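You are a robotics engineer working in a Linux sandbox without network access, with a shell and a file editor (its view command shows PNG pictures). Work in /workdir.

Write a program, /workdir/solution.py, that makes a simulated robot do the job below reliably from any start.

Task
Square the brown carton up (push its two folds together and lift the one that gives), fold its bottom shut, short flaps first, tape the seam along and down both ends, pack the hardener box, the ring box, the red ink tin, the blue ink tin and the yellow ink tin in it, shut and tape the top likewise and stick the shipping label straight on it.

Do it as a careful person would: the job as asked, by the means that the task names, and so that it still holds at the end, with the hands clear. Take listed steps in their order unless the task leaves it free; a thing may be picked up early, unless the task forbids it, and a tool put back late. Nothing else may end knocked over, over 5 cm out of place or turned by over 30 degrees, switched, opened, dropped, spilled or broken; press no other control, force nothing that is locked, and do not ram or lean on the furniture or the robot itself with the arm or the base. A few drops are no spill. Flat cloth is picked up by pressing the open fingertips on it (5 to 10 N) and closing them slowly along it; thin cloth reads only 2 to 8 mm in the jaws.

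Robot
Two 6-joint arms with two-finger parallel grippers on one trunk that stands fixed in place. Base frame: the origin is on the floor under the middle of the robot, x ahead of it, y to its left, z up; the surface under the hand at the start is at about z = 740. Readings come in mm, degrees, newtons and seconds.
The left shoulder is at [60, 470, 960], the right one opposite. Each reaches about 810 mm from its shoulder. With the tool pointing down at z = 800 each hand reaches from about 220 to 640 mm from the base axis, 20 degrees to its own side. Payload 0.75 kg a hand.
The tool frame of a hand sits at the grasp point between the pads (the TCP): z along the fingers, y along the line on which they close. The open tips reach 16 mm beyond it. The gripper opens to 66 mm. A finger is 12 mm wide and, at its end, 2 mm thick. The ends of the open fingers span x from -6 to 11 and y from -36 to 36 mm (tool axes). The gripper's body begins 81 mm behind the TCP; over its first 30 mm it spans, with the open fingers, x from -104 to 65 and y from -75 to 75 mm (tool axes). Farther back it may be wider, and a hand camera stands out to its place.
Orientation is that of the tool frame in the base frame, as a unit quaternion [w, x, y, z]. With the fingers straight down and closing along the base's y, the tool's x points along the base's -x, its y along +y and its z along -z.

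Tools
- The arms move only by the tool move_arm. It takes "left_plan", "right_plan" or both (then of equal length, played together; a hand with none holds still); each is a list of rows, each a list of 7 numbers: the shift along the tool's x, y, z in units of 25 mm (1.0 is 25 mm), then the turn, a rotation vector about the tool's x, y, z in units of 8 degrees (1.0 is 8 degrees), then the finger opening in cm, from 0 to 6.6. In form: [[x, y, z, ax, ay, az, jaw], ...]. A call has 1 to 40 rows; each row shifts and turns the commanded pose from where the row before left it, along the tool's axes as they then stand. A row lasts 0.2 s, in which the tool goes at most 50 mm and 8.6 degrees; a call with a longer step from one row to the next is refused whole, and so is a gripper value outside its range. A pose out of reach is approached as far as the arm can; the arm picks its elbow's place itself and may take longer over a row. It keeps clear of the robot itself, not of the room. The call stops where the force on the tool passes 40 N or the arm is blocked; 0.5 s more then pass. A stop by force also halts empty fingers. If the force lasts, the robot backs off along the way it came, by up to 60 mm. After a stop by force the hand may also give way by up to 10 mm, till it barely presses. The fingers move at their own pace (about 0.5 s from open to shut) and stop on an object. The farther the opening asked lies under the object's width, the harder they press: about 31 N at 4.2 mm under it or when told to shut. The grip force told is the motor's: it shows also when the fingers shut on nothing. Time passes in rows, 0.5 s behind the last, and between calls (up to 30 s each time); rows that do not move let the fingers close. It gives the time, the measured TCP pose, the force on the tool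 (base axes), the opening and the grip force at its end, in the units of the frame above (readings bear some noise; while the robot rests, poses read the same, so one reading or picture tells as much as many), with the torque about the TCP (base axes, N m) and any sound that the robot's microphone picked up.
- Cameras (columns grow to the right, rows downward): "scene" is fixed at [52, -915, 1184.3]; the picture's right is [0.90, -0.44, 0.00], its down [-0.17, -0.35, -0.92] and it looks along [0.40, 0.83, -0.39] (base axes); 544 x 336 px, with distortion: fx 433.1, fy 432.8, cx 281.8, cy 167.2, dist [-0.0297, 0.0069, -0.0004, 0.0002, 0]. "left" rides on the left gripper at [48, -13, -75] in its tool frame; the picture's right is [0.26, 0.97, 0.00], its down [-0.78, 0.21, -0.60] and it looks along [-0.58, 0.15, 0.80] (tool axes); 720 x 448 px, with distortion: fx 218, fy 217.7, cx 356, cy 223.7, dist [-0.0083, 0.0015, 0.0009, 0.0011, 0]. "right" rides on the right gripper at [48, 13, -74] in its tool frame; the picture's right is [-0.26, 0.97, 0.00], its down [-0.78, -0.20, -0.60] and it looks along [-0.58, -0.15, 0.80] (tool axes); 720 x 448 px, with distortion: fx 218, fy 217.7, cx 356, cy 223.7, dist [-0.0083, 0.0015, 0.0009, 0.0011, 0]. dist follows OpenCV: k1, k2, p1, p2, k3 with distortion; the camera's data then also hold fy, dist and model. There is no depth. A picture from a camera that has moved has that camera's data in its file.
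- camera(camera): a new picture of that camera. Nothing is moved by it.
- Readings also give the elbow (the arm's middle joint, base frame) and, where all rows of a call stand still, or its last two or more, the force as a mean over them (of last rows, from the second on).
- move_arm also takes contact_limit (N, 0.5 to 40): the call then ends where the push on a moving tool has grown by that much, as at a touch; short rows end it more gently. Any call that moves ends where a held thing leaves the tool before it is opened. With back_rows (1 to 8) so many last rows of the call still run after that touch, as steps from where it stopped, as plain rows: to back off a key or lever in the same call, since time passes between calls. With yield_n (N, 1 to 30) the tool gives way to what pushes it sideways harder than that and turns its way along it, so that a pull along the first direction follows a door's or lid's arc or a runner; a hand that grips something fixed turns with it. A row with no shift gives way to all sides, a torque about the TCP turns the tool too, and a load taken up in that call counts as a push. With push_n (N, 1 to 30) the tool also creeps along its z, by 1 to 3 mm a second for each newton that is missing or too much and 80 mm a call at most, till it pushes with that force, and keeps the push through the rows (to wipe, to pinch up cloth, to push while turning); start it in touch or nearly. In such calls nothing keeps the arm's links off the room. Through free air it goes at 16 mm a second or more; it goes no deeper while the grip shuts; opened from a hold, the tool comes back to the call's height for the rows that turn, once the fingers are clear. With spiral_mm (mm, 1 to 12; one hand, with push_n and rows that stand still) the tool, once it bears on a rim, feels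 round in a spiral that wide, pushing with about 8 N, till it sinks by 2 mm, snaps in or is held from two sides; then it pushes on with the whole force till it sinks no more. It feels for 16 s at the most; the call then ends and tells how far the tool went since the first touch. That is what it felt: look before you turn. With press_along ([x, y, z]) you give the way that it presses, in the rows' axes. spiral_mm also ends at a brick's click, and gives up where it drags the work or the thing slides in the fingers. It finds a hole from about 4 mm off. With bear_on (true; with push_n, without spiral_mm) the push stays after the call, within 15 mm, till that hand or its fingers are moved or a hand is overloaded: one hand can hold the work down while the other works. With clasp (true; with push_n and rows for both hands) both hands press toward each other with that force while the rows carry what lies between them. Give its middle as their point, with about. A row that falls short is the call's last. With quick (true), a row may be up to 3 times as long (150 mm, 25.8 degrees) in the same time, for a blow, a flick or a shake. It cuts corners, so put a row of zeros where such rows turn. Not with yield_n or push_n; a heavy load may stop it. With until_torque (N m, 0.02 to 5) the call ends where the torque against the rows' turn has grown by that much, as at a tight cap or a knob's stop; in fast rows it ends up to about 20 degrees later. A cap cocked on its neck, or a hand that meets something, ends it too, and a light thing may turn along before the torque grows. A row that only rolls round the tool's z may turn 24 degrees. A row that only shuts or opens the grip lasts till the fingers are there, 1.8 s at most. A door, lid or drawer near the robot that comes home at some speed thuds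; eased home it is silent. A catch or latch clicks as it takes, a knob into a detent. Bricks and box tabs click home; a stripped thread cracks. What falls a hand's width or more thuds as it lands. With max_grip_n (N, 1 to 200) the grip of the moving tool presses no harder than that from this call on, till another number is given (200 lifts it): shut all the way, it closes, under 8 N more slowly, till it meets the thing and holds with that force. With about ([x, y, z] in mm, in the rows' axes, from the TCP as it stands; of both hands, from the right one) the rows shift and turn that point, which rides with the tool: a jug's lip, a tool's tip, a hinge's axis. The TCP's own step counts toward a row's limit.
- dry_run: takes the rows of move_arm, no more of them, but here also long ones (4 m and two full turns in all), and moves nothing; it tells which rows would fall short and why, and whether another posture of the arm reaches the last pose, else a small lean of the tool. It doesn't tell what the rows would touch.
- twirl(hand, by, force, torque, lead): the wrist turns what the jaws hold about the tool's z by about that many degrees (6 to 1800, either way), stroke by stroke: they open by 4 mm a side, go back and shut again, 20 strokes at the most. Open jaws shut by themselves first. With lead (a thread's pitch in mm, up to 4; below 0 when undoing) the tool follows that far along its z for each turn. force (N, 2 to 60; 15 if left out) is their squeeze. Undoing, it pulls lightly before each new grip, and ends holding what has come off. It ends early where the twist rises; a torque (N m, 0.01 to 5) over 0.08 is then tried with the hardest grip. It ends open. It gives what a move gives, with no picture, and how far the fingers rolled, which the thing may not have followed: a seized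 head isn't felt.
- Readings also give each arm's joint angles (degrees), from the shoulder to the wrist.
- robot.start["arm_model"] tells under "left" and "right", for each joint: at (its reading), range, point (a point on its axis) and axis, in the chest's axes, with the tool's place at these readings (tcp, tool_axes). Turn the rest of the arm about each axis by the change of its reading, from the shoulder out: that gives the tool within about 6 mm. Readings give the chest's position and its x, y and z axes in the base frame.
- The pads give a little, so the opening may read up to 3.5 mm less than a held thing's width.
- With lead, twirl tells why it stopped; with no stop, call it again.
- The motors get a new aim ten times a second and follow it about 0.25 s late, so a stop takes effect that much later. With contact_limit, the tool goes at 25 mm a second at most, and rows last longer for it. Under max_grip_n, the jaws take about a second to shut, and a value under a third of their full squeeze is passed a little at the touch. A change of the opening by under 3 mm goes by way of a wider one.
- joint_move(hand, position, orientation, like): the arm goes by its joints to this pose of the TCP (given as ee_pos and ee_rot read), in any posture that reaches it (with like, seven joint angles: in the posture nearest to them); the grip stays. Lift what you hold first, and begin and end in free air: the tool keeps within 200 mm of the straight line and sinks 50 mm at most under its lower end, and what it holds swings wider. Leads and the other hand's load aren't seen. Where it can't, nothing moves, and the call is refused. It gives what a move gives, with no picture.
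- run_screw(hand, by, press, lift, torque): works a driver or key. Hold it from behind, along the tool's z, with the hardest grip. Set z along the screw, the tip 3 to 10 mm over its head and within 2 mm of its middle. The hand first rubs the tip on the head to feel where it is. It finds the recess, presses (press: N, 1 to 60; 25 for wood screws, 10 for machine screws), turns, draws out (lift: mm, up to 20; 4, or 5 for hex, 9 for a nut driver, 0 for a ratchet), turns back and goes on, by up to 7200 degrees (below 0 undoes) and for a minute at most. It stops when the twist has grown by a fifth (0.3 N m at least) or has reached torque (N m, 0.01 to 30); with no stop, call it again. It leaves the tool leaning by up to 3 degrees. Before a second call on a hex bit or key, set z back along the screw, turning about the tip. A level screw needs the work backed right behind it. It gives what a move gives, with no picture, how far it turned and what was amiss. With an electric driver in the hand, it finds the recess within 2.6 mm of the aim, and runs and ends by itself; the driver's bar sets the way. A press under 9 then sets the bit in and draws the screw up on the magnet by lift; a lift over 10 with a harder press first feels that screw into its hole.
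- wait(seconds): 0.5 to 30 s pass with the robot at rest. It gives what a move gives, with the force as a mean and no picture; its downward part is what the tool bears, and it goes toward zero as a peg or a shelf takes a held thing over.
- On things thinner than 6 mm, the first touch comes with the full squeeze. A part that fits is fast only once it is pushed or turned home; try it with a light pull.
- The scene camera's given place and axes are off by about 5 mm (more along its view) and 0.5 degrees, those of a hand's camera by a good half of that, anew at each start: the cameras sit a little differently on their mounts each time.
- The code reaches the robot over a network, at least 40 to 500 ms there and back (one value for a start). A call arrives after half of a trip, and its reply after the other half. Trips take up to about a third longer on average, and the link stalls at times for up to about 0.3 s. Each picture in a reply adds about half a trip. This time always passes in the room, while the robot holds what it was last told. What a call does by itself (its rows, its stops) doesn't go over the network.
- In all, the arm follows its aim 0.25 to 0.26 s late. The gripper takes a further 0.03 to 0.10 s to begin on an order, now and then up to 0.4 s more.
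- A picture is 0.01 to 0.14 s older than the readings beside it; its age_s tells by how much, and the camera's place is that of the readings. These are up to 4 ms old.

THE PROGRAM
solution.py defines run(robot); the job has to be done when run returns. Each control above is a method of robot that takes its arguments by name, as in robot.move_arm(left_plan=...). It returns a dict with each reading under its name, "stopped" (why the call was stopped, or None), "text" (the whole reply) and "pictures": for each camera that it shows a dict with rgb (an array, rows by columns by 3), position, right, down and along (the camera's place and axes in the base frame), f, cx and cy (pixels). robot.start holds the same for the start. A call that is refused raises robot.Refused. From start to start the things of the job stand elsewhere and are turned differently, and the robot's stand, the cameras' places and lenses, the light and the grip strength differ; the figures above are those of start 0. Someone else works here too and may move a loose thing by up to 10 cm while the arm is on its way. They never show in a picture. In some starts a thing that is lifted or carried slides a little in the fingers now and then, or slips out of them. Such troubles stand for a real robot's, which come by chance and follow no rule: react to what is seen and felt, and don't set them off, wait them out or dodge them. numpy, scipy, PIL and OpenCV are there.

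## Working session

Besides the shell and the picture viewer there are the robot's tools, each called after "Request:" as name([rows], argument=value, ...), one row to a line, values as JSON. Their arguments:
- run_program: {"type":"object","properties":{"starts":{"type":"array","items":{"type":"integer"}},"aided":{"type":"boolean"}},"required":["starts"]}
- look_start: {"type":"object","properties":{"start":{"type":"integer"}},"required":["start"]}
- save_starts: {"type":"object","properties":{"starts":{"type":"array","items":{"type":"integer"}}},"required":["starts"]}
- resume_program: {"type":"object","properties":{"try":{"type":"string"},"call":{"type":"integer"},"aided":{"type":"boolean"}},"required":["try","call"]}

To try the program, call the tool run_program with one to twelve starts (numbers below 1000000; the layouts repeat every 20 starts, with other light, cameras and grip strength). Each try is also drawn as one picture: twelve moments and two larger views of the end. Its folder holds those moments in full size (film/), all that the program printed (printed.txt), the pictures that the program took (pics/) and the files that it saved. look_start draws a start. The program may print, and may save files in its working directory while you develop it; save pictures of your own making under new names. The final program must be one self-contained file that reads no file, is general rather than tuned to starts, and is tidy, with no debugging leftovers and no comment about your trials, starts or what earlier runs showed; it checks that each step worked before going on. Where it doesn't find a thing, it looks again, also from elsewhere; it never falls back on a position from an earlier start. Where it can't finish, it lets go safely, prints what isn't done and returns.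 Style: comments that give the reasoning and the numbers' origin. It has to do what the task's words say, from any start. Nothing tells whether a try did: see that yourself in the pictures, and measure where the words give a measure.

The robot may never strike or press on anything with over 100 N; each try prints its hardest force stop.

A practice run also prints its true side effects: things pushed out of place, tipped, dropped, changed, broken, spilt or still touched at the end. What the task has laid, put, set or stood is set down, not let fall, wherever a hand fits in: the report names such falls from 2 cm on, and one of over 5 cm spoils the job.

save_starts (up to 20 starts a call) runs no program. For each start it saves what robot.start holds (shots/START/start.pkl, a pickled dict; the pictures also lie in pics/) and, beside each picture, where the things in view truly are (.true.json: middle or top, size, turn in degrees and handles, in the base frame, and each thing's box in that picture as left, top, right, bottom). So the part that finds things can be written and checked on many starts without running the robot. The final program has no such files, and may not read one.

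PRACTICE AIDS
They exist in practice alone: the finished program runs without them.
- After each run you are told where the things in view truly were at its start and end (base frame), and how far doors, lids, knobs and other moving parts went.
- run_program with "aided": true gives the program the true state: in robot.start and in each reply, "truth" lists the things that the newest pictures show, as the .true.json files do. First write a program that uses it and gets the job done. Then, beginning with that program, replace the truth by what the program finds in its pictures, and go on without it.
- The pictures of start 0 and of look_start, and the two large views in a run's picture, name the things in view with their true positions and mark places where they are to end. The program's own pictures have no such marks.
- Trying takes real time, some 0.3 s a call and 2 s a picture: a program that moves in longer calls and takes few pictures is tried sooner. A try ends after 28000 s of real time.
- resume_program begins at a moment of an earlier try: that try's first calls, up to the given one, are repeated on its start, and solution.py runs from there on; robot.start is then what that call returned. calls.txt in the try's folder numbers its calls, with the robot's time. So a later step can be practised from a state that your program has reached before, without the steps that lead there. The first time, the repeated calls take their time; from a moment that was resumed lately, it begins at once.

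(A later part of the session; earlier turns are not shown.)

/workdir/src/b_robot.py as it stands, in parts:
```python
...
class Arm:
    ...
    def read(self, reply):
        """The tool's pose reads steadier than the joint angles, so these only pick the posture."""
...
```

```bash
cd /workdir && sed -n 98,144p runs/110_start167/dev.txt | cut -c1-260; echo ......; sed -n 307,427p runs/110_start167/dev.txt | cut -c1-260
```

```text
[221 425s] CHECKPOINT long wall=357
[224 431s]  . tape gun 0.69 [-2.9 -4.2  0. ]
[233 446s]  . gun in hand 0.91 [-207.2   32.8   21.6] 51.91 [135.5  33.5 156.9] [0. 0. 0.]
[238 459s]  . carton still 0.82 [-0.1 -0.7  0. ]
[243 467s]  . work 1.19 [-0.4  0.4  0.1]
[244 468s]  . work 1.17 [-0.7  1.1  0.2]
[245 470s]  . work 2.89 [-1.2  2.   1.1]
[246 471s]  . work 2.57 [-1.6  3.1  1.1]
[249 471s]  . gun in hand 0.62 [-206.6   33.    20.8] 52.83 [132.9  32.6 158.5] [-2.8  1.1  1.4]
[250 474s] [132.  -2.  87.]: L err[ 0.1 -2.3  1.1] F[-1.  1. 22.] w64 R err[ 2.3 -5.3  2.4] F[ 2.  1. -5.] w22
[253 479s] [126.  -2.  87.]: L err[ 0.  -2.4  1.1] F[-3.  1. 21.] w64 R err[-1.5 -0.8 -1.2] F[-1. -4. -6.] w23
[254 483s] heard rip
[254 483s] [126.  39.  83.]: L err[-0.1 -2.4  1.1] F[-2.  2. 21.] w64 R err[ 0.2 -0.7 -5.6] F[ 5. -3. -8.] w24
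[255 484s] [128.  39.  83.]: L err[ 0.  -2.4  1.1] F[-2.  0. 22.] w64 R err[-0.3 -1.  -3.3] F[ 6.  4. -2.] w22
[256 487s] heard snap
[256 487s] [132. -10.  87.]: L err[ 0.1 -2.4  1.1] F[-2.  0. 21.] w64 R err[-1.4 -2.6 -0.8] F[-0. -1. -2.] w22
[258 490s] [126. -10.  87.]: L err[-0.1 -2.4  1.1] F[-3.  2. 22.] w64 R err[ 1.2 -0.7 -1. ] F[ 2. -6. -6.] w24
[259 495s] heard rip
[259 495s] [126.  37.  83.]: L err[-0.2 -2.5  1.1] F[-2.  2. 21.] w64 R err[-0.2  0.6 -3.3] F[ 8. -2. -6.] w24
[260 497s] [128.  37.  83.]: L err[-0.1 -2.5  1.1] F[-2.  1. 21.] w64 R err[ 0.9 -1.1 -3.3] F[ 7.  4. -2.] w22
[261 500s] [102.  74.  78.]: L err[ 0.  -2.5  1.1] F[-1.  2. 20.] w65 R err[ 0.   1.4 -1.7] F[5. 5. 0.] w22
[264 500s]  . gun in hand 0.67 [-212.2   33.3   17.5] 54.71 [134.6  33.  164.7] [-3.7  1.9  2.1]
[265 503s] [102.  70.  78.]: L err[ 0.  -2.5  1.1] F[-1.  2. 21.] w65 R err[-0.2 -0.8  0.8] F[-4. -4. -9.] w22
[267 509s] heard rip, rip, rip
[267 509s] [15. 64. 78.]: L err[ 0.2 -2.4  1. ] F[-2.  1. 20.] w65 R err[ 3.9 -1.9  2.5] F[4. 2. 8.] w22
[268 514s] heard rip
[269 516s]  . work 3.18 [-0.7  0.8 -0.5]
[270 517s]  . work 1.94 [-1.2  1.9 -0.3]
[271 517s]  . gun in hand 0.78 [-212.    34.1   19. ] 52.29 [139.6  29.1 161.1] [-3.7  1.9  2.1]
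[272 524s] heard rip, rip, rip, rip
[272 524s] [-108.   64.   66.]: L err[ 0.1 -2.9 -0.4] F[ 0. -0. 22.] w65 R err[ 0.2  3.9 -4.5] F[ 0. -6.  2.] w23
[273 530s] heard rip
[273 530s] [-134.   66.   34.]: L err[ 0.2 -3.1 -0.3] F[ 0.  1. 22.] w65 R err[-6.9  2.8 -5.4] F[ 2. -8. -6.] w22
[275 530s]  . gun in hand 0.74 [-213.7   32.3   19.8] 54.05 [133.7  33.4 166.8] [-6.5  1.9  0.7]
[276 530s]  . tape aside 1.00 47 -6.00
[276 530s]  . tape aside 0.45 47 -7.00
[277 534s] [-132.   32.   34.]: L err[ 0.2 -3.1 -0.3] F[ 0.  1. 21.] w65 R err[-6.   3.1 -6.6] F[-1.  1. -2.] w22
[280 538s] heard rip
[280 538s] [-126.   32.   34.]: L err[ 0.3 -3.3 -0.3] F[-0. -1. 21.] w65 R err[-1.5  0.1  1.2] F[-6.  3. -2.] w24
[281 542s] heard rip
[281 542s] [-126.  -12.   34.]: L err[ 0.5 -3.3 -0.4] F[ 0.  0. 20.] w65 R err[-1.5  0.1  1.8] F[-6.  5. -2.] w24
[282 544s] [-128.  -12.   34.]: L err[ 0.4 -3.3 -0.3] F[ 0.  1. 21.] w65 R err[ 4.9 -0.2 -1.3] F[-1.  8. -3.] w24
[283 550s] heard snap
[283 550s] [-186.  119.   80.]: L err[ 0.4 -3.3 -0.3] F[-0.  0. 20.] w65 R err[-2.6 -4.3  7.8] F[-1. -6. -9.] w23
[286 562s] stopped: stopped in row 21 (right hand): the held thing left the tool; the commanded pose is now the measured one
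[286 562s] heard thud
[286 562s] TROUBLE line  done tape_end put_gun_back travel follow <run_path>.Trouble: an arm was stopped on its way (stopped in row 21 (right hand): the held thing left the tool; the commanded pose is now the measured one)
......
[576 1102s] CHECKPOINT long2 wall=923
[579 1108s]  . tape gun 0.70 [-0.2  0.   0. ]
[590 1125s]  . gun in hand 0.93 [-204.2   32.8   22.8] 49.93 [138.   34.6 150.4] [-9.9 -4.2  0.7]
[595 1138s]  . carton still 0.85 [-0.3 -0.7  0.2]
[598 1143s]  . work 2.22 [-0.1  0.1 -0.6]
[599 1144s]  . work 1.56 [-0.2  0.6 -0.7]
[600 1146s]  . work 2.65 [-0.5  1.5  0.2]
[601 1147s]  . work 1.39 [-0.7  2.1  0.4]
[604 1147s]  . gun in hand 0.61 [-205.3   32.3   22.8] 51.58 [133.8  30.5 156.3] [-3.3 -0.7  2.2]
[605 1150s] [132.  -2.  87.]: L err[-0.2 -1.5 -0.1] F[-1.  2. 25.] w64 R err[ 10.5 -20.8  13.6] F[ 2. -1. -6.] w22
[608 1154s] heard rip
[608 1154s] [126.  -2.  87.]: L err[-0.3 -1.4 -0.1] F[-2.  3. 23.] w64 R err[-0.8 -2.3 -0.2] F[-2. -6. -5.] w23
[609 1158s] heard snap, rip
[609 1158s] [126.  39.  83.]: L err[-0.3 -1.4  0. ] F[-1.  2. 24.] w64 R err[ 0.9 -3.7 -5.4] F[ 5. -2. -8.] w23
[610 1160s] [128.  39.  83.]: L err[-0.2 -1.5 -0. ] F[-1.  2. 23.] w64 R err[ 2.9 -5.4 -1.3] F[ 6.  5. -2.] w22
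[611 1163s] heard snap
[611 1163s] [132. -10.  87.]: L err[-0.2 -1.4 -0.1] F[-2.  2. 23.] w64 R err[ 2.3 -6.   2.3] F[ 2.  0. -2.] w22
[614 1168s] heard rip
[614 1168s] [126. -10.  87.]: L err[-0.3 -1.4  0. ] F[-2.  3. 23.] w64 R err[ 1.   1.6 -0.5] F[ 0. -6. -7.] w25
[615 1172s] heard rip, snap, rip
[615 1172s] [126.  37.  83.]: L err[-0.4 -1.4  0. ] F[-2.  4. 23.] w64 R err[ 0.2  0.3 -7.1] F[ 7. -3. -8.] w25
[616 1174s] [128.  37.  83.]: L err[-0.3 -1.4  0. ] F[-2.  3. 23.] w64 R err[ 0.7 -0.8 -4.5] F[ 7.  4. -2.] w22
[617 1178s] [102.  74.  78.]: L err[-0.2 -1.4  0. ] F[-0.  3. 23.] w64 R err[ 1.3 -1.  -2.1] F[ 6.  5. -2.] w22
[620 1178s]  . gun in hand 0.74 [-212.8   32.    21.2] 54.65 [131.2  30.8 168. ] [-5.7  0.3  3.4]
[621 1180s] [102.  70.  78.]: L err[-0.2 -1.5 -0.1] F[-2.  3. 22.] w64 R err[ 1.2 -1.7  0.2] F[-5. -6. -7.] w22
[623 1186s] heard rip, rip, rip
[623 1186s] [15. 64. 78.]: L err[-0.1 -1.5 -0.1] F[-2.  4. 23.] w64 R err[ 5.1 -3.5  0.1] F[4. 3. 6.] w22
[624 1191s] heard rip
[625 1193s]  . work 1.16 [ 0.2  0.  -0.1]
[626 1194s]  . work 2.45 [ 0.9 -0.9 -0.2]
[627 1194s]  . gun in hand 0.70 [-209.8   33.9   19.6] 54.07 [132.4  29.  164.1] [-5.7  0.3  3.4]
[628 1201s] heard rip, rip, rip
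[628 1201s] [-108.   64.   66.]: L err[-1.6  1.4 -1. ] F[-3.  5. 23.] w64 R err[ 5.2  0.2 -3.6] F[ 0. -5.  2.] w23
[629 1207s] [-134.   66.   34.]: L err[-1.5  1.3 -0.9] F[-4.  5. 23.] w64 R err[-0.6  1.4 -2.3] F[ 2. -6. -5.] w22
[631 1207s]  . gun in hand 0.73 [-212.1   32.5   20.5] 55.83 [127.4  33.3 169.8] [-7.7 -0.6  3.1]
[632 1207s]  . tape aside 0.68 11 -5.00
[632 1207s]  . tape aside 0.48 49 -2.00
[633 1211s] [-132.   32.   34.]: L err[-1.5  1.3 -0.9] F[-3.  5. 23.] w64 R err[-1.3  2.2 -1.1] F[ 1. -6. -4.] w22
[636 1215s] heard snap, rip
[636 1215s] [-126.   32.   34.]: L err[-0.5  0.3 -1.1] F[-1.  2. 20.] w64 R err[-1.4  0.8 -2.3] F[-5.  2. -4.] w24
[637 1219s] heard rip, snap, rip
[637 1219s] [-126.  -12.   34.]: L err[-0.4  0.2 -1.1] F[-2.  2. 20.] w64 R err[-1.4  1.3  1.8] F[-6.  4. -2.] w24
[638 1221s] [-128.  -12.   34.]: L err[-0.4  0.2 -1.1] F[-2.  3. 21.] w64 R err[ 6.5 -0.2 -1.7] F[-2.  5. -5.] w24
[639 1227s] heard snap
[639 1227s] [-186.  119.   80.]: L err[-0.4  0.2 -1.1] F[-2.  3. 21.] w64 R err[-5.1 -0.3  5.1] F[-2. -5. -8.] w23
[646 1249s]  . gun in hand 0.86 [-213.5   32.9   18.8] 55.33 [131.3  35.8 168.2] [-8.6 -2.4  3.1]
[648 1256s] gun down: L err[2.6 0.2 2.5] F[ 1. -2. -1.] w66 R err[ 8.7 -1.3  1.3] F[-3.  1.  2.] w22
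[649 1257s] gun eased: L err[2.8 0.2 2.9] F[ 2. -1. -2.] w66 R err[ 7.8  4.4 -2.9] F[-5.  1.  8.] w22
[653 1261s]  . tape gun 0.64 [16.8  0.2  0. ]
[653 1261s]  . look 18.93 [ 58.  -9. 115.   3.  35.  -4.]
[653 1261s]  . look 19.40 [ 10.  -8. 111.  41.  74.  88.]
[658 1269s]  . carton 0.90 [376. -90. -26.  -1.  90.  90.  85.  87.]
[658 1269s] seen: L err[-0.5  1.7  2.5] F[ 3. -3.  1.] w66 R err[-2.6 -1.1  3.7] F[-0. -0. -2.] w66
[658 1269s]  . tape left 0.59 [ 1. 72. 73. 70. 71. 73. 69. 65. 61. 58. 53. 46. 42.]
[658 1269s]  . tape right 0.82 [ 1. 81. 80. 79. 73. 78. 76. 74. 74. 72. 74. 72. 75.]
[658 1269s]  . look 19.38 [ 80.  17. 103. -10.  40.  58.]
[658 1269s]  . look 16.49 [ 18.  42.  62.  45.  70. 138.]
[660 1273s]  . tape left 0.81 [ 2.  3.  2. 17. 18. 19. 26. 26. 25. 26.]
[661 1273s]  . tape right 0.63 [11. 11.  9. 10. 11. 10. 11. 11. 11. 10.]
[664 1278s]  . tape gun 0.67 [-0.5  0.   0. ]
[676 1296s]  . gun in hand 0.97 [-207.    32.8   21.7] 51.55 [136.2  33.7 156. ] [-8.6 -2.4  3.1]
[681 1311s]  . carton still 0.86 [ 0.1 -0.4  0.2]
[686 1319s]  . work 4.12 [-0.1  0.2 -1. ]
[687 1320s]  . work 3.33 [-0.1  0.1 -0.2]
[688 1321s]  . work 13.55 [ 0.2 -0.5  3.2]
[689 1322s]  . work 14.23 [ 0.7 -1.7  6.6]
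[690 1324s]  . work 11.20 [ 0.5 -1.7  7.8]
[691 1325s]  . work 0.58 [ 0.7 -2.   7.6]
[694 1325s]  . gun in hand 0.59 [-207.8   32.4   22.1] 51.62 [136.1  32.3 157.4] [-4.2  0.7  3.5]
[695 1328s] [132.  -2.  87.]: L err[-0.2  0.4  0.3] F[-3.  2. 12.] w65 R err[ 10.4 -20.3   9.7] F[ 7.  2. -5.] w22
[698 1333s] heard rip
[698 1333s] [126.  -2.  87.]: L err[-0.2  0.4  0.3] F[-2.  2. 14.] w65 R err[-0.6 -2.6  0.4] F[-2. -4. -6.] w23
[699 1337s] heard snap, rip
[699 1337s] [126.  39.  83.]: L err[-0.3  0.4  0.3] F[-2.  2. 12.] w65 R err[-0.9 -2.6 -5.4] F[ 5. -3. -8.] w23
[700 1338s] [128.  39.  83.]: L err[-0.2  0.4  0.3] F[-1.  2. 13.] w65 R err[ 1.5 -3.1 -1.5] F[ 6.  4. -3.] w22
[701 1341s] heard snap
[701 1341s] [132. -10.  87.]: L err[-0.2  0.3  0.2] F[-2.  3. 12.] w65 R err[ 1.8 -4.   3. ] F[ 0.  0. -2.] w22
[704 1346s] heard rip
[704 1346s] [126. -10.  87.]: L err[-0.2  0.3  0.3] F[-3.  4. 14.] w65 R err[ 1.4  0.4 -0.3] F[ 1. -5. -6.] w24
[705 1350s] heard rip, snap, rip
[705 1350s] [126.  37.  83.]: L err[-0.3  0.3  0.4] F[-2.  2. 12.] w65 R err[-0.6  0.9 -5. ] F[ 8. -2. -7.] w25
[706 1352s] [128.  37.  83.]: L err[-0.2  0.3  0.4] F[-1.  3. 12.] w65 R err[ 0.6 -1.1 -4. ] F[ 6.  4. -4.] w22
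[707 1356s] [102.  74.  78.]: L err[-0.2  0.3  0.3] F[-2.  2. 12.] w65 R err[ 1.4 -1.4 -1.6] F[ 6.  4. -2.] w22
[710 1356s]  . gun in hand 0.67 [-215.7   30.9   20.6] 54.38 [134.5  28.6 169.4] [-7.3 -0.9  4.3]
[711 1359s] [102.  70.  78.]: L err[-0.1  0.3  0.3] F[-2.  3. 12.] w65 R err[ 0.8 -1.8  0.5] F[-5. -4. -7.] w22
[713 1364s] heard rip, rip, rip
[713 1364s] [15. 64. 78.]: L err[0.  0.2 0.3] F[-2.  2. 12.] w65 R err[ 5.8 -3.3  0.9] F[3. 2. 6.] w22
[714 1370s] heard rip
[715 1371s]  . work 3.07 [-0.1  0.2 -0.8]
[716 1372s]  . work 1.37 [ 0.2 -0.3 -0.7]
[717 1372s]  . gun in hand 0.74 [-211.4   34.4   17.9] 53.45 [136.6  28.  163.1] [-7.3 -0.9  4.3]
[718 1379s] heard rip, rip, rip
[718 1379s] [-108.   64.   66.]: L err[-0.2  1.  -1. ] F[-2.  4. 23.] w65 R err[ 5.3  0.6 -2.4] F[ 1. -2.  3.] w23
[719 1385s] heard rip
[719 1385s] [-134.   66.   34.]: L err[-0.2  0.9 -1. ] F[-2.  4. 23.] w65 R err[-0.7  1.5 -2.2] F[ 1. -6. -5.] w22
[721 1385s]  . gun in hand 0.74 [-213.4   32.5   18.2] 55.84 [129.4  32.1 170.1] [-8.4 -1.9  3.2]
[722 1385s]  . tape aside 1.00 47 -2.00
[722 1385s]  . tape aside 0.45 45 -4.00
[723 1389s] [-132.   32.   34.]: L err[-0.1  1.  -1. ] F[-2.  4. 22.] w65 R err[-0.1  2.6 -1.2] F[ 2. -5. -4.] w22
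[726 1394s] heard rip
[726 1394s] [-126.   32.   34.]: L err[ 0.3  0.5 -1.3] F[-1.  3. 20.] w65 R err[-0.   0.9 -0.9] F[-5.  3. -3.] w24
[727 1397s] heard rip, snap, rip
[727 1397s] [-126.  -12.   34.]: L err[ 0.4  0.4 -1.3] F[-2.  3. 20.] w65 R err[-0.1  1.4  1.8] F[-6.  3. -3.] w24
[728 1399s] [-128.  -12.   34.]: L err[ 0.3  0.4 -1.3] F[-2.  5. 22.] w65 R err[ 7.2 -0.2 -1.4] F[ 0.  6. -5.] w24
[729 1405s] heard snap
[729 1405s] [-186.  119.   80.]: L err[ 0.3  0.4 -1.3] F[-2.  3. 21.] w65 R err[-5.3 -0.3  4.5] F[-2. -5. -9.] w23
[736 1427s]  . gun in hand 0.86 [-214.4   33.8   15.6] 53.76 [138.7  35.2 163.9] [-10.1  -5.5   3.2]
[738 1434s] gun down: L err[ 4.2 -0.4  5.4] F[ 2. -1. -1.] w66 R err[11.8 -1.7  1.9] F[-3.  0.  2.] w22
[739 1434s] gun eased: L err[ 4.2 -0.5  5.5] F[ 1. -1. -1.] w66 R err[ 9.5  3.7 -2.7] F[-6.  1. 12.] w22
[743 1438s]  . tape gun 0.62 [21.9 -5.   0. ]
[743 1438s]  . look 18.93 [ 58.  -9. 114.   3.  35.  -4.]
[743 1438s]  . look 19.40 [ 10.  -8. 111.  41.  74.  88.]
[748 1446s]  . carton 0.88 [378. -92. -26.  -1.  90.  90.  84.  83.]
[748 1446s] seen: L err[0.2 2.  3.6] F[ 3. -3.  1.] w66 R err[-1.5  0.6  4.7] F[ 0. -0. -2.] w66
[748 1446s]  . tape left 0.59 [71. 70. 74. 71. 71. 71. 69. 66. 61. 57. 54. 48. 39.]
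[748 1446s]  . tape right 0.82 [82. 76. 76. 81. 75. 75. 76. 73. 74. 75. 75. 71. 71.]
[748 1446s]  . look 19.38 [ 80.  17. 103. -10.  40.  58.]
[748 1446s]  . look 16.49 [ 11.  31.  92.  66.  51. 138.]
[750 1451s]  . tape left 0.81 [20.  7. 12. 18. 18. 15. 17. 22. 28. 26.]
[751 1451s]  . tape right 0.71 [22. 22. 18. 18. 19. 16. 16. 16. 17. 13.]
[751 1451s] CHECKPOINT taped2 wall=1263
```

```bash
cd /workdir && cat > tools/edge_stats.py <<'EOF'
import glob,re
for f in sorted(glob.glob('runs/*/dev.txt')):
    n=int(f.split('/')[1][:3])
    if n<86: continue
    L=open(f).read().splitlines()
    for i,l in enumerate(L):
        if re.search(r'\[-134\.\s+66\.\s+34\.\]',l):
            edge=L[i-1].split('heard')[1] if 'heard' in L[i-1] else '-'
            j=max(k for k in range(i) if '[-108.' in L[k]) if any('[-108.' in x for x in L[:i]) else None
            top=L[j-1].split('heard')[1].count('rip') if j and 'heard' in L[j-1] else 0
            k=[k for k in range(i) if '[15. 64. 78.]' in L[k]]
            first=L[k[-1]-1].split('heard')[1] if k and 'heard' in L[k[-1]-1] else '-'
            aside=[x.split('tape aside')[1] for x in L[i:i+5] if 'tape aside' in x]
            nxt=[x.split('heard')[1] for x in L[i:i+8] if 'heard' in x][:1]
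            print(f.split('/')[1],'|',first.replace(' ',''),'|',top,'|',edge,'|',aside[:1],nxt)
EOF
python3 tools/edge_stats.py | cut -c1-130
```

```text
087_start51 | rip,rip,rip | 4 | - | [' 1.00 47 -7.00'] [' rip']
088_start40 | rip,rip,rip | 4 | - | [' 1.00 47 -1.00'] [' rip']
088_start40 | rip,rip,rip | 4 | - | [' 1.00 47 2.00'] [' rip']
088_start41 | rip,rip,rip | 4 | - | [' 1.00 48 -2.50'] [' rip']
088_start41 | rip,rip,rip | 4 | - | [' 1.00 47 2.00'] [' rip']
088_start42 | rip,rip,rip | 4 | - | [' 1.00 48 -3.50'] [' rip']
088_start42 | rip,rip,rip | 4 | - | [' 1.00 48 -0.50'] [' rip']
088_start43 | rip,rip,rip | 3 |  rip | [' 1.00 48 -4.50'] [' rip']
088_start43 | rip,rip,rip | 4 | - | [' 1.00 47 -1.00'] [' rip']
088_start44 | rip,rip,rip | 4 | - | [' 1.00 48 -5.50'] [' rip']
088_start44 | rip,rip,rip | 4 | - | [' 1.00 47 -2.00'] [' rip']
088_start45 | rip,rip,rip | 3 |  rip | [' 1.00 48 -5.50'] [' rip']
088_start45 | rip,rip,rip | 4 | - | [' 1.00 48 -0.50'] [' rip']
088_start46 | rip,rip,rip | 4 | - | [' 1.00 47 -4.00'] [' rip']
088_start46 | rip,rip,rip | 4 | - | [' 1.00 48 -0.50'] [' rip']
088_start47 | rip,rip,rip | 4 |  rip | [' 1.00 48 -7.50'] [' rip']
088_start47 | rip,rip,rip | 4 |  rip | [' 1.00 47 -2.00'] [' rip']
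088_start48 | rip,rip,rip | 4 | - | [' 1.00 48 -7.50'] [' rip']
088_start48 | rip,rip,rip | 4 | - | [' 1.00 48 -1.50'] [' rip']
088_start49 | rip,rip,rip | 4 | - | [' 1.00 47 -3.00'] [' rip']
088_start49 | rip,rip,rip | 4 | - | [' 1.00 47 1.00'] [' rip']
088_start50 | rip,rip,rip | 4 | - | [' 1.00 48 -5.50'] [' rip']
088_start50 | rip,rip,rip | 4 | - | [' 1.00 47 -2.00'] [' rip']
088_start54 | rip,rip,rip | 4 | - | [' 1.00 48 -5.50'] [' rip']
088_start54 | rip,rip,rip | 4 | - | [' 1.00 47 0.00'] [' rip']
089_start55 | rip,rip,rip | 4 |  rip | [' 1.00 48 -4.50'] [' rip, rip']
089_start55 | rip,rip,rip | 4 |  rip | [' 1.00 47 1.00'] [' rip']
089_start56 | rip,rip,rip | 4 | - | [' 1.00 48 -7.50'] [' rip']
089_start56 | rip,rip,rip | 4 | - | [' 1.00 48 -1.50'] [' rip']
089_start58 | rip,rip,rip | 4 | - | [' 1.00 47 -5.00'] [' rip']
089_start58 | rip,rip,rip | 4 | - | [' 1.00 47 0.00'] [' rip']
089_start59 | rip,rip,rip | 4 | - | [' 1.00 48 -6.50'] [' rip']
089_start60 | rip,rip,rip | 4 | - | [' 1.00 47 -6.00'] [' rip']
089_start60 | snap | 0 | - | [' 0.00 0 0'] [' rip']
089_start60 | rip,rip,rip | 4 |  rip | [' 1.00 47 1.00'] [' rip']
089_start61 | rip,rip,rip | 4 | - | [' 1.00 48 -4.50'] [' rip']
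089_start61 | rip,rip,rip | 4 | - | [' 1.00 47 1.00'] [' rip']
089_start62 | rip,rip,rip | 3 | - | [' 0.93 2 -6.50'] [' rip']
089_start62 | rip,rip,rip | 3 |  rip | [' 1.00 47 -2.00'] [' rip']
089_start71 | rip,rip,rip | 4 | - | [' 1.00 48 -6.50'] [' rip']
089_start71 | rip,rip,rip | 4 | - | [' 1.00 48 -0.50'] [' rip']
089_start73 | rip,rip,rip | 4 | - | [' 1.00 49 -2.00'] [' rip']
089_start73 | rip,rip,rip | 4 | - | [' 1.00 48 0.50'] [' rip']
089_start74 | rip,rip,rip | 4 | - | [' 1.00 49 -3.00'] [' rip']
089_start74 | rip,rip,rip | 4 | - | [' 1.00 47 0.00'] [' rip']
090_start64 | rip,rip,rip | 4 | - | [' 1.00 47 -5.00'] [' rip']
090_start64 | rip,rip,rip | 4 | - | [' 1.00 48 0.50'] [' rip']
090_start65 | rip,rip,rip | 3 | - | [' 1.00 48 -4.50'] [' rip']
090_start65 | rip,rip,rip | 4 | - | [' 1.00 47 1.00'] [' rip']
090_start66 | rip,rip,rip | 4 | - | [' 1.00 48 -8.50'] [' rip']
090_start66 | rip,rip,rip | 4 | - | [' 1.00 48 -1.50'] [' rip']
090_start67 | rip,rip,rip | 4 | - | [' 1.00 4 -2.50'] [' rip']
090_start67 | rip,rip,rip | 4 | - | [' 1.00 47 -1.00'] [' rip']
090_start68 | rip,rip,rip | 4 | - | [' 0.73 24 3.50'] [' rip']
090_start68 | rip,rip,rip | 4 | - | [' 1.00 47 0.00'] [' rip']
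090_start69 | rip,rip,rip | 4 | - | [' 1.00 48 -3.50'] [' rip']
090_start69 | rip,rip,rip | 4 | - | [' 1.00 47 1.00'] [' rip']
090_start70 | rip,rip,rip | 4 | - | [' 1.00 47 -10.00'] [' rip']
090_start70 | rip,rip,rip | 4 | - | [' 1.00 47 -2.00'] [' rip']
090_start75 | rip,rip,rip | 4 | - | [' 1.00 48 -3.50'] [' rip']
090_start75 | rip,rip,rip | 4 | - | [' 1.00 48 -0.50'] [' rip']
090_start76 | rip,rip,rip | 4 | - | [' 1.00 48 -5.50'] [' rip']
090_start76 | rip,rip,rip | 4 | - | [' 1.00 47 0.00'] [' rip']
090_start76 | rip,rip,rip | 4 | - | [' 1.00 48 -0.50'] [' rip']
090_start77 | rip,rip,rip | 4 | - | [' 1.00 48 -7.50'] [' rip']
090_start77 | rip,rip,rip | 4 | - | [' 1.00 47 -2.00'] [' rip']
090_start79 | rip,rip,rip | 4 |  rip | [' 1.00 48 -5.50'] [' rip']
090_start79 | rip,rip,rip | 4 | - | [' 1.00 47 -2.00'] [' rip']
097_start78 | rip,rip,rip | 3 | - | [' 0.45 27 7.00'] [' rip']
097_start78 | rip,rip,rip | 4 | - | [' 1.00 48 -2.50'] [' rip']
097_start80 | rip,rip,rip | 4 | - | [' 0.74 45 11.00'] [' snap, rip']
097_start80 | rip,rip,rip | 4 |  rip, rip | [' 0.87 56 -18.50'] []
097_start80 | rip,rip,rip | 3 |  rip, rip | [' 1.00 48 -6.50'] [' rip']
097_start80 | rip,rip,rip | 4 | - | [' 1.00 33 14.00'] [' rip']
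097_start81 | rip,rip,rip | 4 | - | [' 1.00 48 -4.50'] [' rip']
097_start82 | rip,rip,rip | 4 | - | [' 1.00 47 -3.00'] [' rip']
097_start82 | rip,rip,rip | 3 | - | [' 0.85 2 -0.50'] [' rip']
097_start83 | rip,rip,rip | 4 |  rip | [' 1.00 47 -5.00'] [' rip']
097_start83 | rip,rip,rip | 3 |  rip | [' 1.00 47 0.00'] [' rip']
097_start84 | rip,rip,rip | 4 | - | [' 1.00 48 -2.50'] [' rip']
097_start84 | rip,rip,rip | 4 | - | [' 1.00 47 0.00'] [' rip']
097_start85 | rip,rip,rip | 3 | - | [' 1.00 49 -4.00'] [' rip']
097_start85 | rip,rip,rip | 4 | - | [' 1.00 48 0.50'] [' rip']
097_start86 | rip,rip,rip | 3 |  rip | [' 1.00 48 -4.50'] [' rip']
097_start86 | rip,rip,rip | 4 | - | [' 1.00 48 -0.50'] [' rip']
097_start87 | rip,rip,rip | 4 | - | [' 1.00 49 -4.00'] [' rip']
097_start87 | rip,rip,rip | 4 | - | [' 1.00 48 -0.50'] [' rip']
097_start87 | rip,rip,rip | 4 | - | [' 1.00 48 -0.50'] [' rip']
097_start91 | rip,rip,rip | 4 | - | [' 1.00 48 -5.50'] [' rip']
097_start91 | rip,rip,rip | 4 | - | [' 1.00 47 0.00'] [' rip']
097_start92 | rip,rip,rip | 4 | - | [' 1.00 48 -4.50'] [' rip']
097_start92 | rip,rip,rip | 4 | - | [' 1.00 48 -1.50'] [' rip']
097_start93 | rip,rip,rip | 4 | - | [' 1.00 47 -4.00'] [' rip']
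097_start93 | rip,rip,rip | 4 |  rip | [' 1.00 63 7.00'] [' rip']
098_start100 | rip,rip,rip | 4 | - | [' 1.00 46 -2.50'] [' rip']
098_start100 | rip,rip,rip | 4 | - | [' 1.00 47 0.00'] [' rip']
098_start101 | rip,rip,rip | 4 | - | [' 0.71 2 -3.50'] [' rip']
098_start101 | rip,rip,rip | 4 | - | [' 1.00 47 1.00'] [' rip']
098_start102 | rip,rip,rip | 4 | - | [' 1.00 48 -6.50'] [' rip']
098_start102 | rip,rip,rip | 4 | - | [' 1.00 48 -2.50'] [' rip']
098_start88 | rip,rip,rip | 4 | - | [' 1.00 48 -5.50'] [' rip']
098_start88 | rip,rip,rip | 4 | - | [' 1.00 47 1.00'] [' rip']
098_start89 | rip,rip,rip | 4 | - | [' 1.00 47 -4.00'] [' rip']
098_start89 | rip,rip,rip | 4 | - | [' 1.00 47 1.00'] [' rip']
098_start94 | rip,rip,rip | 4 | - | [' 1.00 48 -5.50'] [' rip']
098_start94 | rip,rip,rip | 4 |  rip | [' 1.00 48 -1.50'] [' rip']
098_start96 | rip,rip,rip | 4 | - | [' 1.00 48 -5.50'] [' rip']
098_start96 | rip,rip,rip | 2 | - | [' 1.00 47 -2.00'] [' rip']
098_start96 | rip,rip,rip | 4 | - | [' 1.00 47 -3.00'] [' rip']
098_start97 | rip,rip,rip | 4 | - | [' 1.00 47 -5.00'] [' rip']
098_start97 | rip,rip,rip | 4 | - | [' 1.00 47 0.00'] [' rip']
098_start98 | rip,rip,rip | 4 | - | [' 1.00 48 -5.50'] [' rip']
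098_start98 | rip,rip,rip | 4 | - | [' 1.00 47 0.00'] [' rip']
098_start99 | rip,rip,rip | 4 | - | [' 1.00 47 -6.00'] [' rip']
098_start99 | rip,rip,rip | 4 | - | [' 1.00 47 0.00'] [' rip']
099_start95 | rip,rip,rip | 3 | - | [' 1.00 47 -6.00'] [' rip']
099_start95 | rip,rip,rip | 3 |  rip | [' 1.00 47 1.00'] [' rip']
100_start106 | rip,rip,rip | 4 | - | [' 1.00 47 -6.00'] [' rip']
100_start106 | rip,rip,rip | 4 | - | [' 1.00 47 0.00'] [' rip']
100_start107 | rip,rip,rip | 4 |  rip | [' 1.00 47 -5.00'] [' rip']
100_start107 | rip,rip,rip | 4 | - | [' 1.00 47 -1.00'] [' rip']
100_start110 | rip,rip,rip | 4 | - | [' 1.00 53 -4.00'] [' rip']
100_start110 | rip,rip,rip | 4 | - | [' 1.00 47 -2.00'] [' rip']
100_start113 | rip,rip,rip | 4 | - | [' 1.00 47 -2.00'] [' rip']
100_start113 | rip,rip,rip | 4 | - | [' 1.00 47 1.00'] [' rip']
100_start115 | rip,rip,rip | 3 | - | [' 0.89 1 -3.00'] [' rip']
100_start115 | rip,rip,rip | 4 | - | [' 1.00 47 0.00'] [' rip']
100_start116 | rip,rip,rip | 4 | - | [' 1.00 48 -3.50'] [' rip']
100_start116 | rip,rip,rip | 4 | - | [' 1.00 47 0.00'] [' rip']
100_start117 | rip,rip,rip | 4 | - | [' 1.00 48 -5.50'] [' rip']
100_start117 | rip,rip,rip | 4 | - | [' 1.00 48 -0.50'] [' rip']
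100_start118 | rip,rip,rip | 4 |  rip | [' 1.00 47 -6.00'] [' rip']
100_start118 | rip,rip,rip | 4 |  rip | [' 1.00 47 -1.00'] [' rip']
100_start119 | rip,rip,rip | 4 |  rip | [' 1.00 48 -6.50'] [' rip']
100_start119 | rip,rip,rip | 4 | - | [' 1.00 48 -0.50'] [' rip']
100_start120 | rip,rip,rip | 4 | - | [' 1.00 47 -6.00'] [' rip']
100_start120 | rip,rip,rip | 4 | - | [' 1.00 47 0.00'] [' rip']
100_start122 | rip,rip,rip | 4 | - | [' 1.00 48 -3.50'] [' rip']
100_start122 | rip,rip,rip | 4 | - | [' 1.00 47 0.00'] [' rip']
100_start130 | rip,rip,rip | 4 | - | [' 1.00 48 -6.50'] [' rip']
100_start130 | rip,rip,rip | 4 | - | [' 1.00 47 -3.00'] [' rip']
101_start103 | rip,rip,rip | 4 | - | [' 1.00 48 -2.50'] [' rip']
101_start103 | rip,rip,rip | 4 |  rip | [' 1.00 47 0.00'] [' rip']
101_start104 | rip,rip,rip | 4 | - | [' 1.00 48 -7.50'] [' rip']
101_start104 | rip,rip,rip | 4 | - | [' 1.00 48 -0.50'] [' rip']
101_start105 | rip,rip,rip | 4 | - | [' 1.00 48 -3.50'] [' rip']
101_start105 | rip,rip,rip | 4 | - | [' 1.00 47 0.00'] [' rip']
101_start108 | rip,rip,rip | 4 | - | [' 1.00 48 -3.50'] [' rip']
101_start108 | rip,rip,rip | 4 | - | [' 1.00 47 1.00'] [' rip']
101_start109 | rip,rip,rip | 4 | - | [' 1.00 47 -6.00'] [' rip']
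101_start109 | rip,rip,rip | 4 | - | [' 1.00 48 -0.50'] [' rip']
101_start111 | rip,rip,rip | 4 | - | [' 1.00 48 -6.50'] [' rip']
101_start111 | rip,rip,rip | 4 | - | [' 1.00 47 0.00'] [' rip']
101_start112 | rip,rip,rip | 4 | - | [' 1.00 48 -6.50'] [' rip']
101_start112 | rip,rip,rip | 4 | - | [' 1.00 48 -0.50'] [' rip']
101_start114 | rip,rip,rip | 3 |  rip | [' 1.00 47 -3.00'] [' rip']
101_start114 | rip,rip,rip | 4 | - | [' 1.00 49 1.00'] [' rip']
101_start121 | rip,rip,rip | 4 |  rip | [' 1.00 48 -6.50'] [' rip']
101_start121 | rip,rip,rip | 4 | - | [' 1.00 48 -0.50'] [' rip']
101_start127 | rip,rip,rip | 4 |  rip | [' 1.00 48 -3.50'] [' rip']
101_start127 | rip,rip,rip | 4 | - | [' 1.00 48 -0.50'] [' rip']
101_start133 | rip,rip,rip | 4 | - | [' 1.00 48 -6.50'] [' rip']
101_start133 | rip,rip,rip | 4 | - | [' 1.00 47 -2.00'] [' rip']
101_start136 | rip,rip,rip | 4 | - | [' 1.00 48 -5.50'] [' rip']
101_start136 | rip,rip,rip | 4 | - | [' 1.00 47 -2.00'] [' rip']
110_start147 | rip,rip,rip | 4 | - | [' 1.00 47 -5.00'] [' rip']
110_start147 | rip,rip,rip | 4 | - | [' 1.00 46 1.50'] [' rip']
110_start167 | rip,rip,rip | 4 |  rip | [' 1.00 47 -6.00'] [' rip']
110_start167 | rip,rip,rip | 3 | - | [' 0.68 11 -5.00'] [' snap, rip']
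110_start167 | rip,rip,rip | 3 |  rip | [' 1.00 47 -2.00'] [' rip']
```

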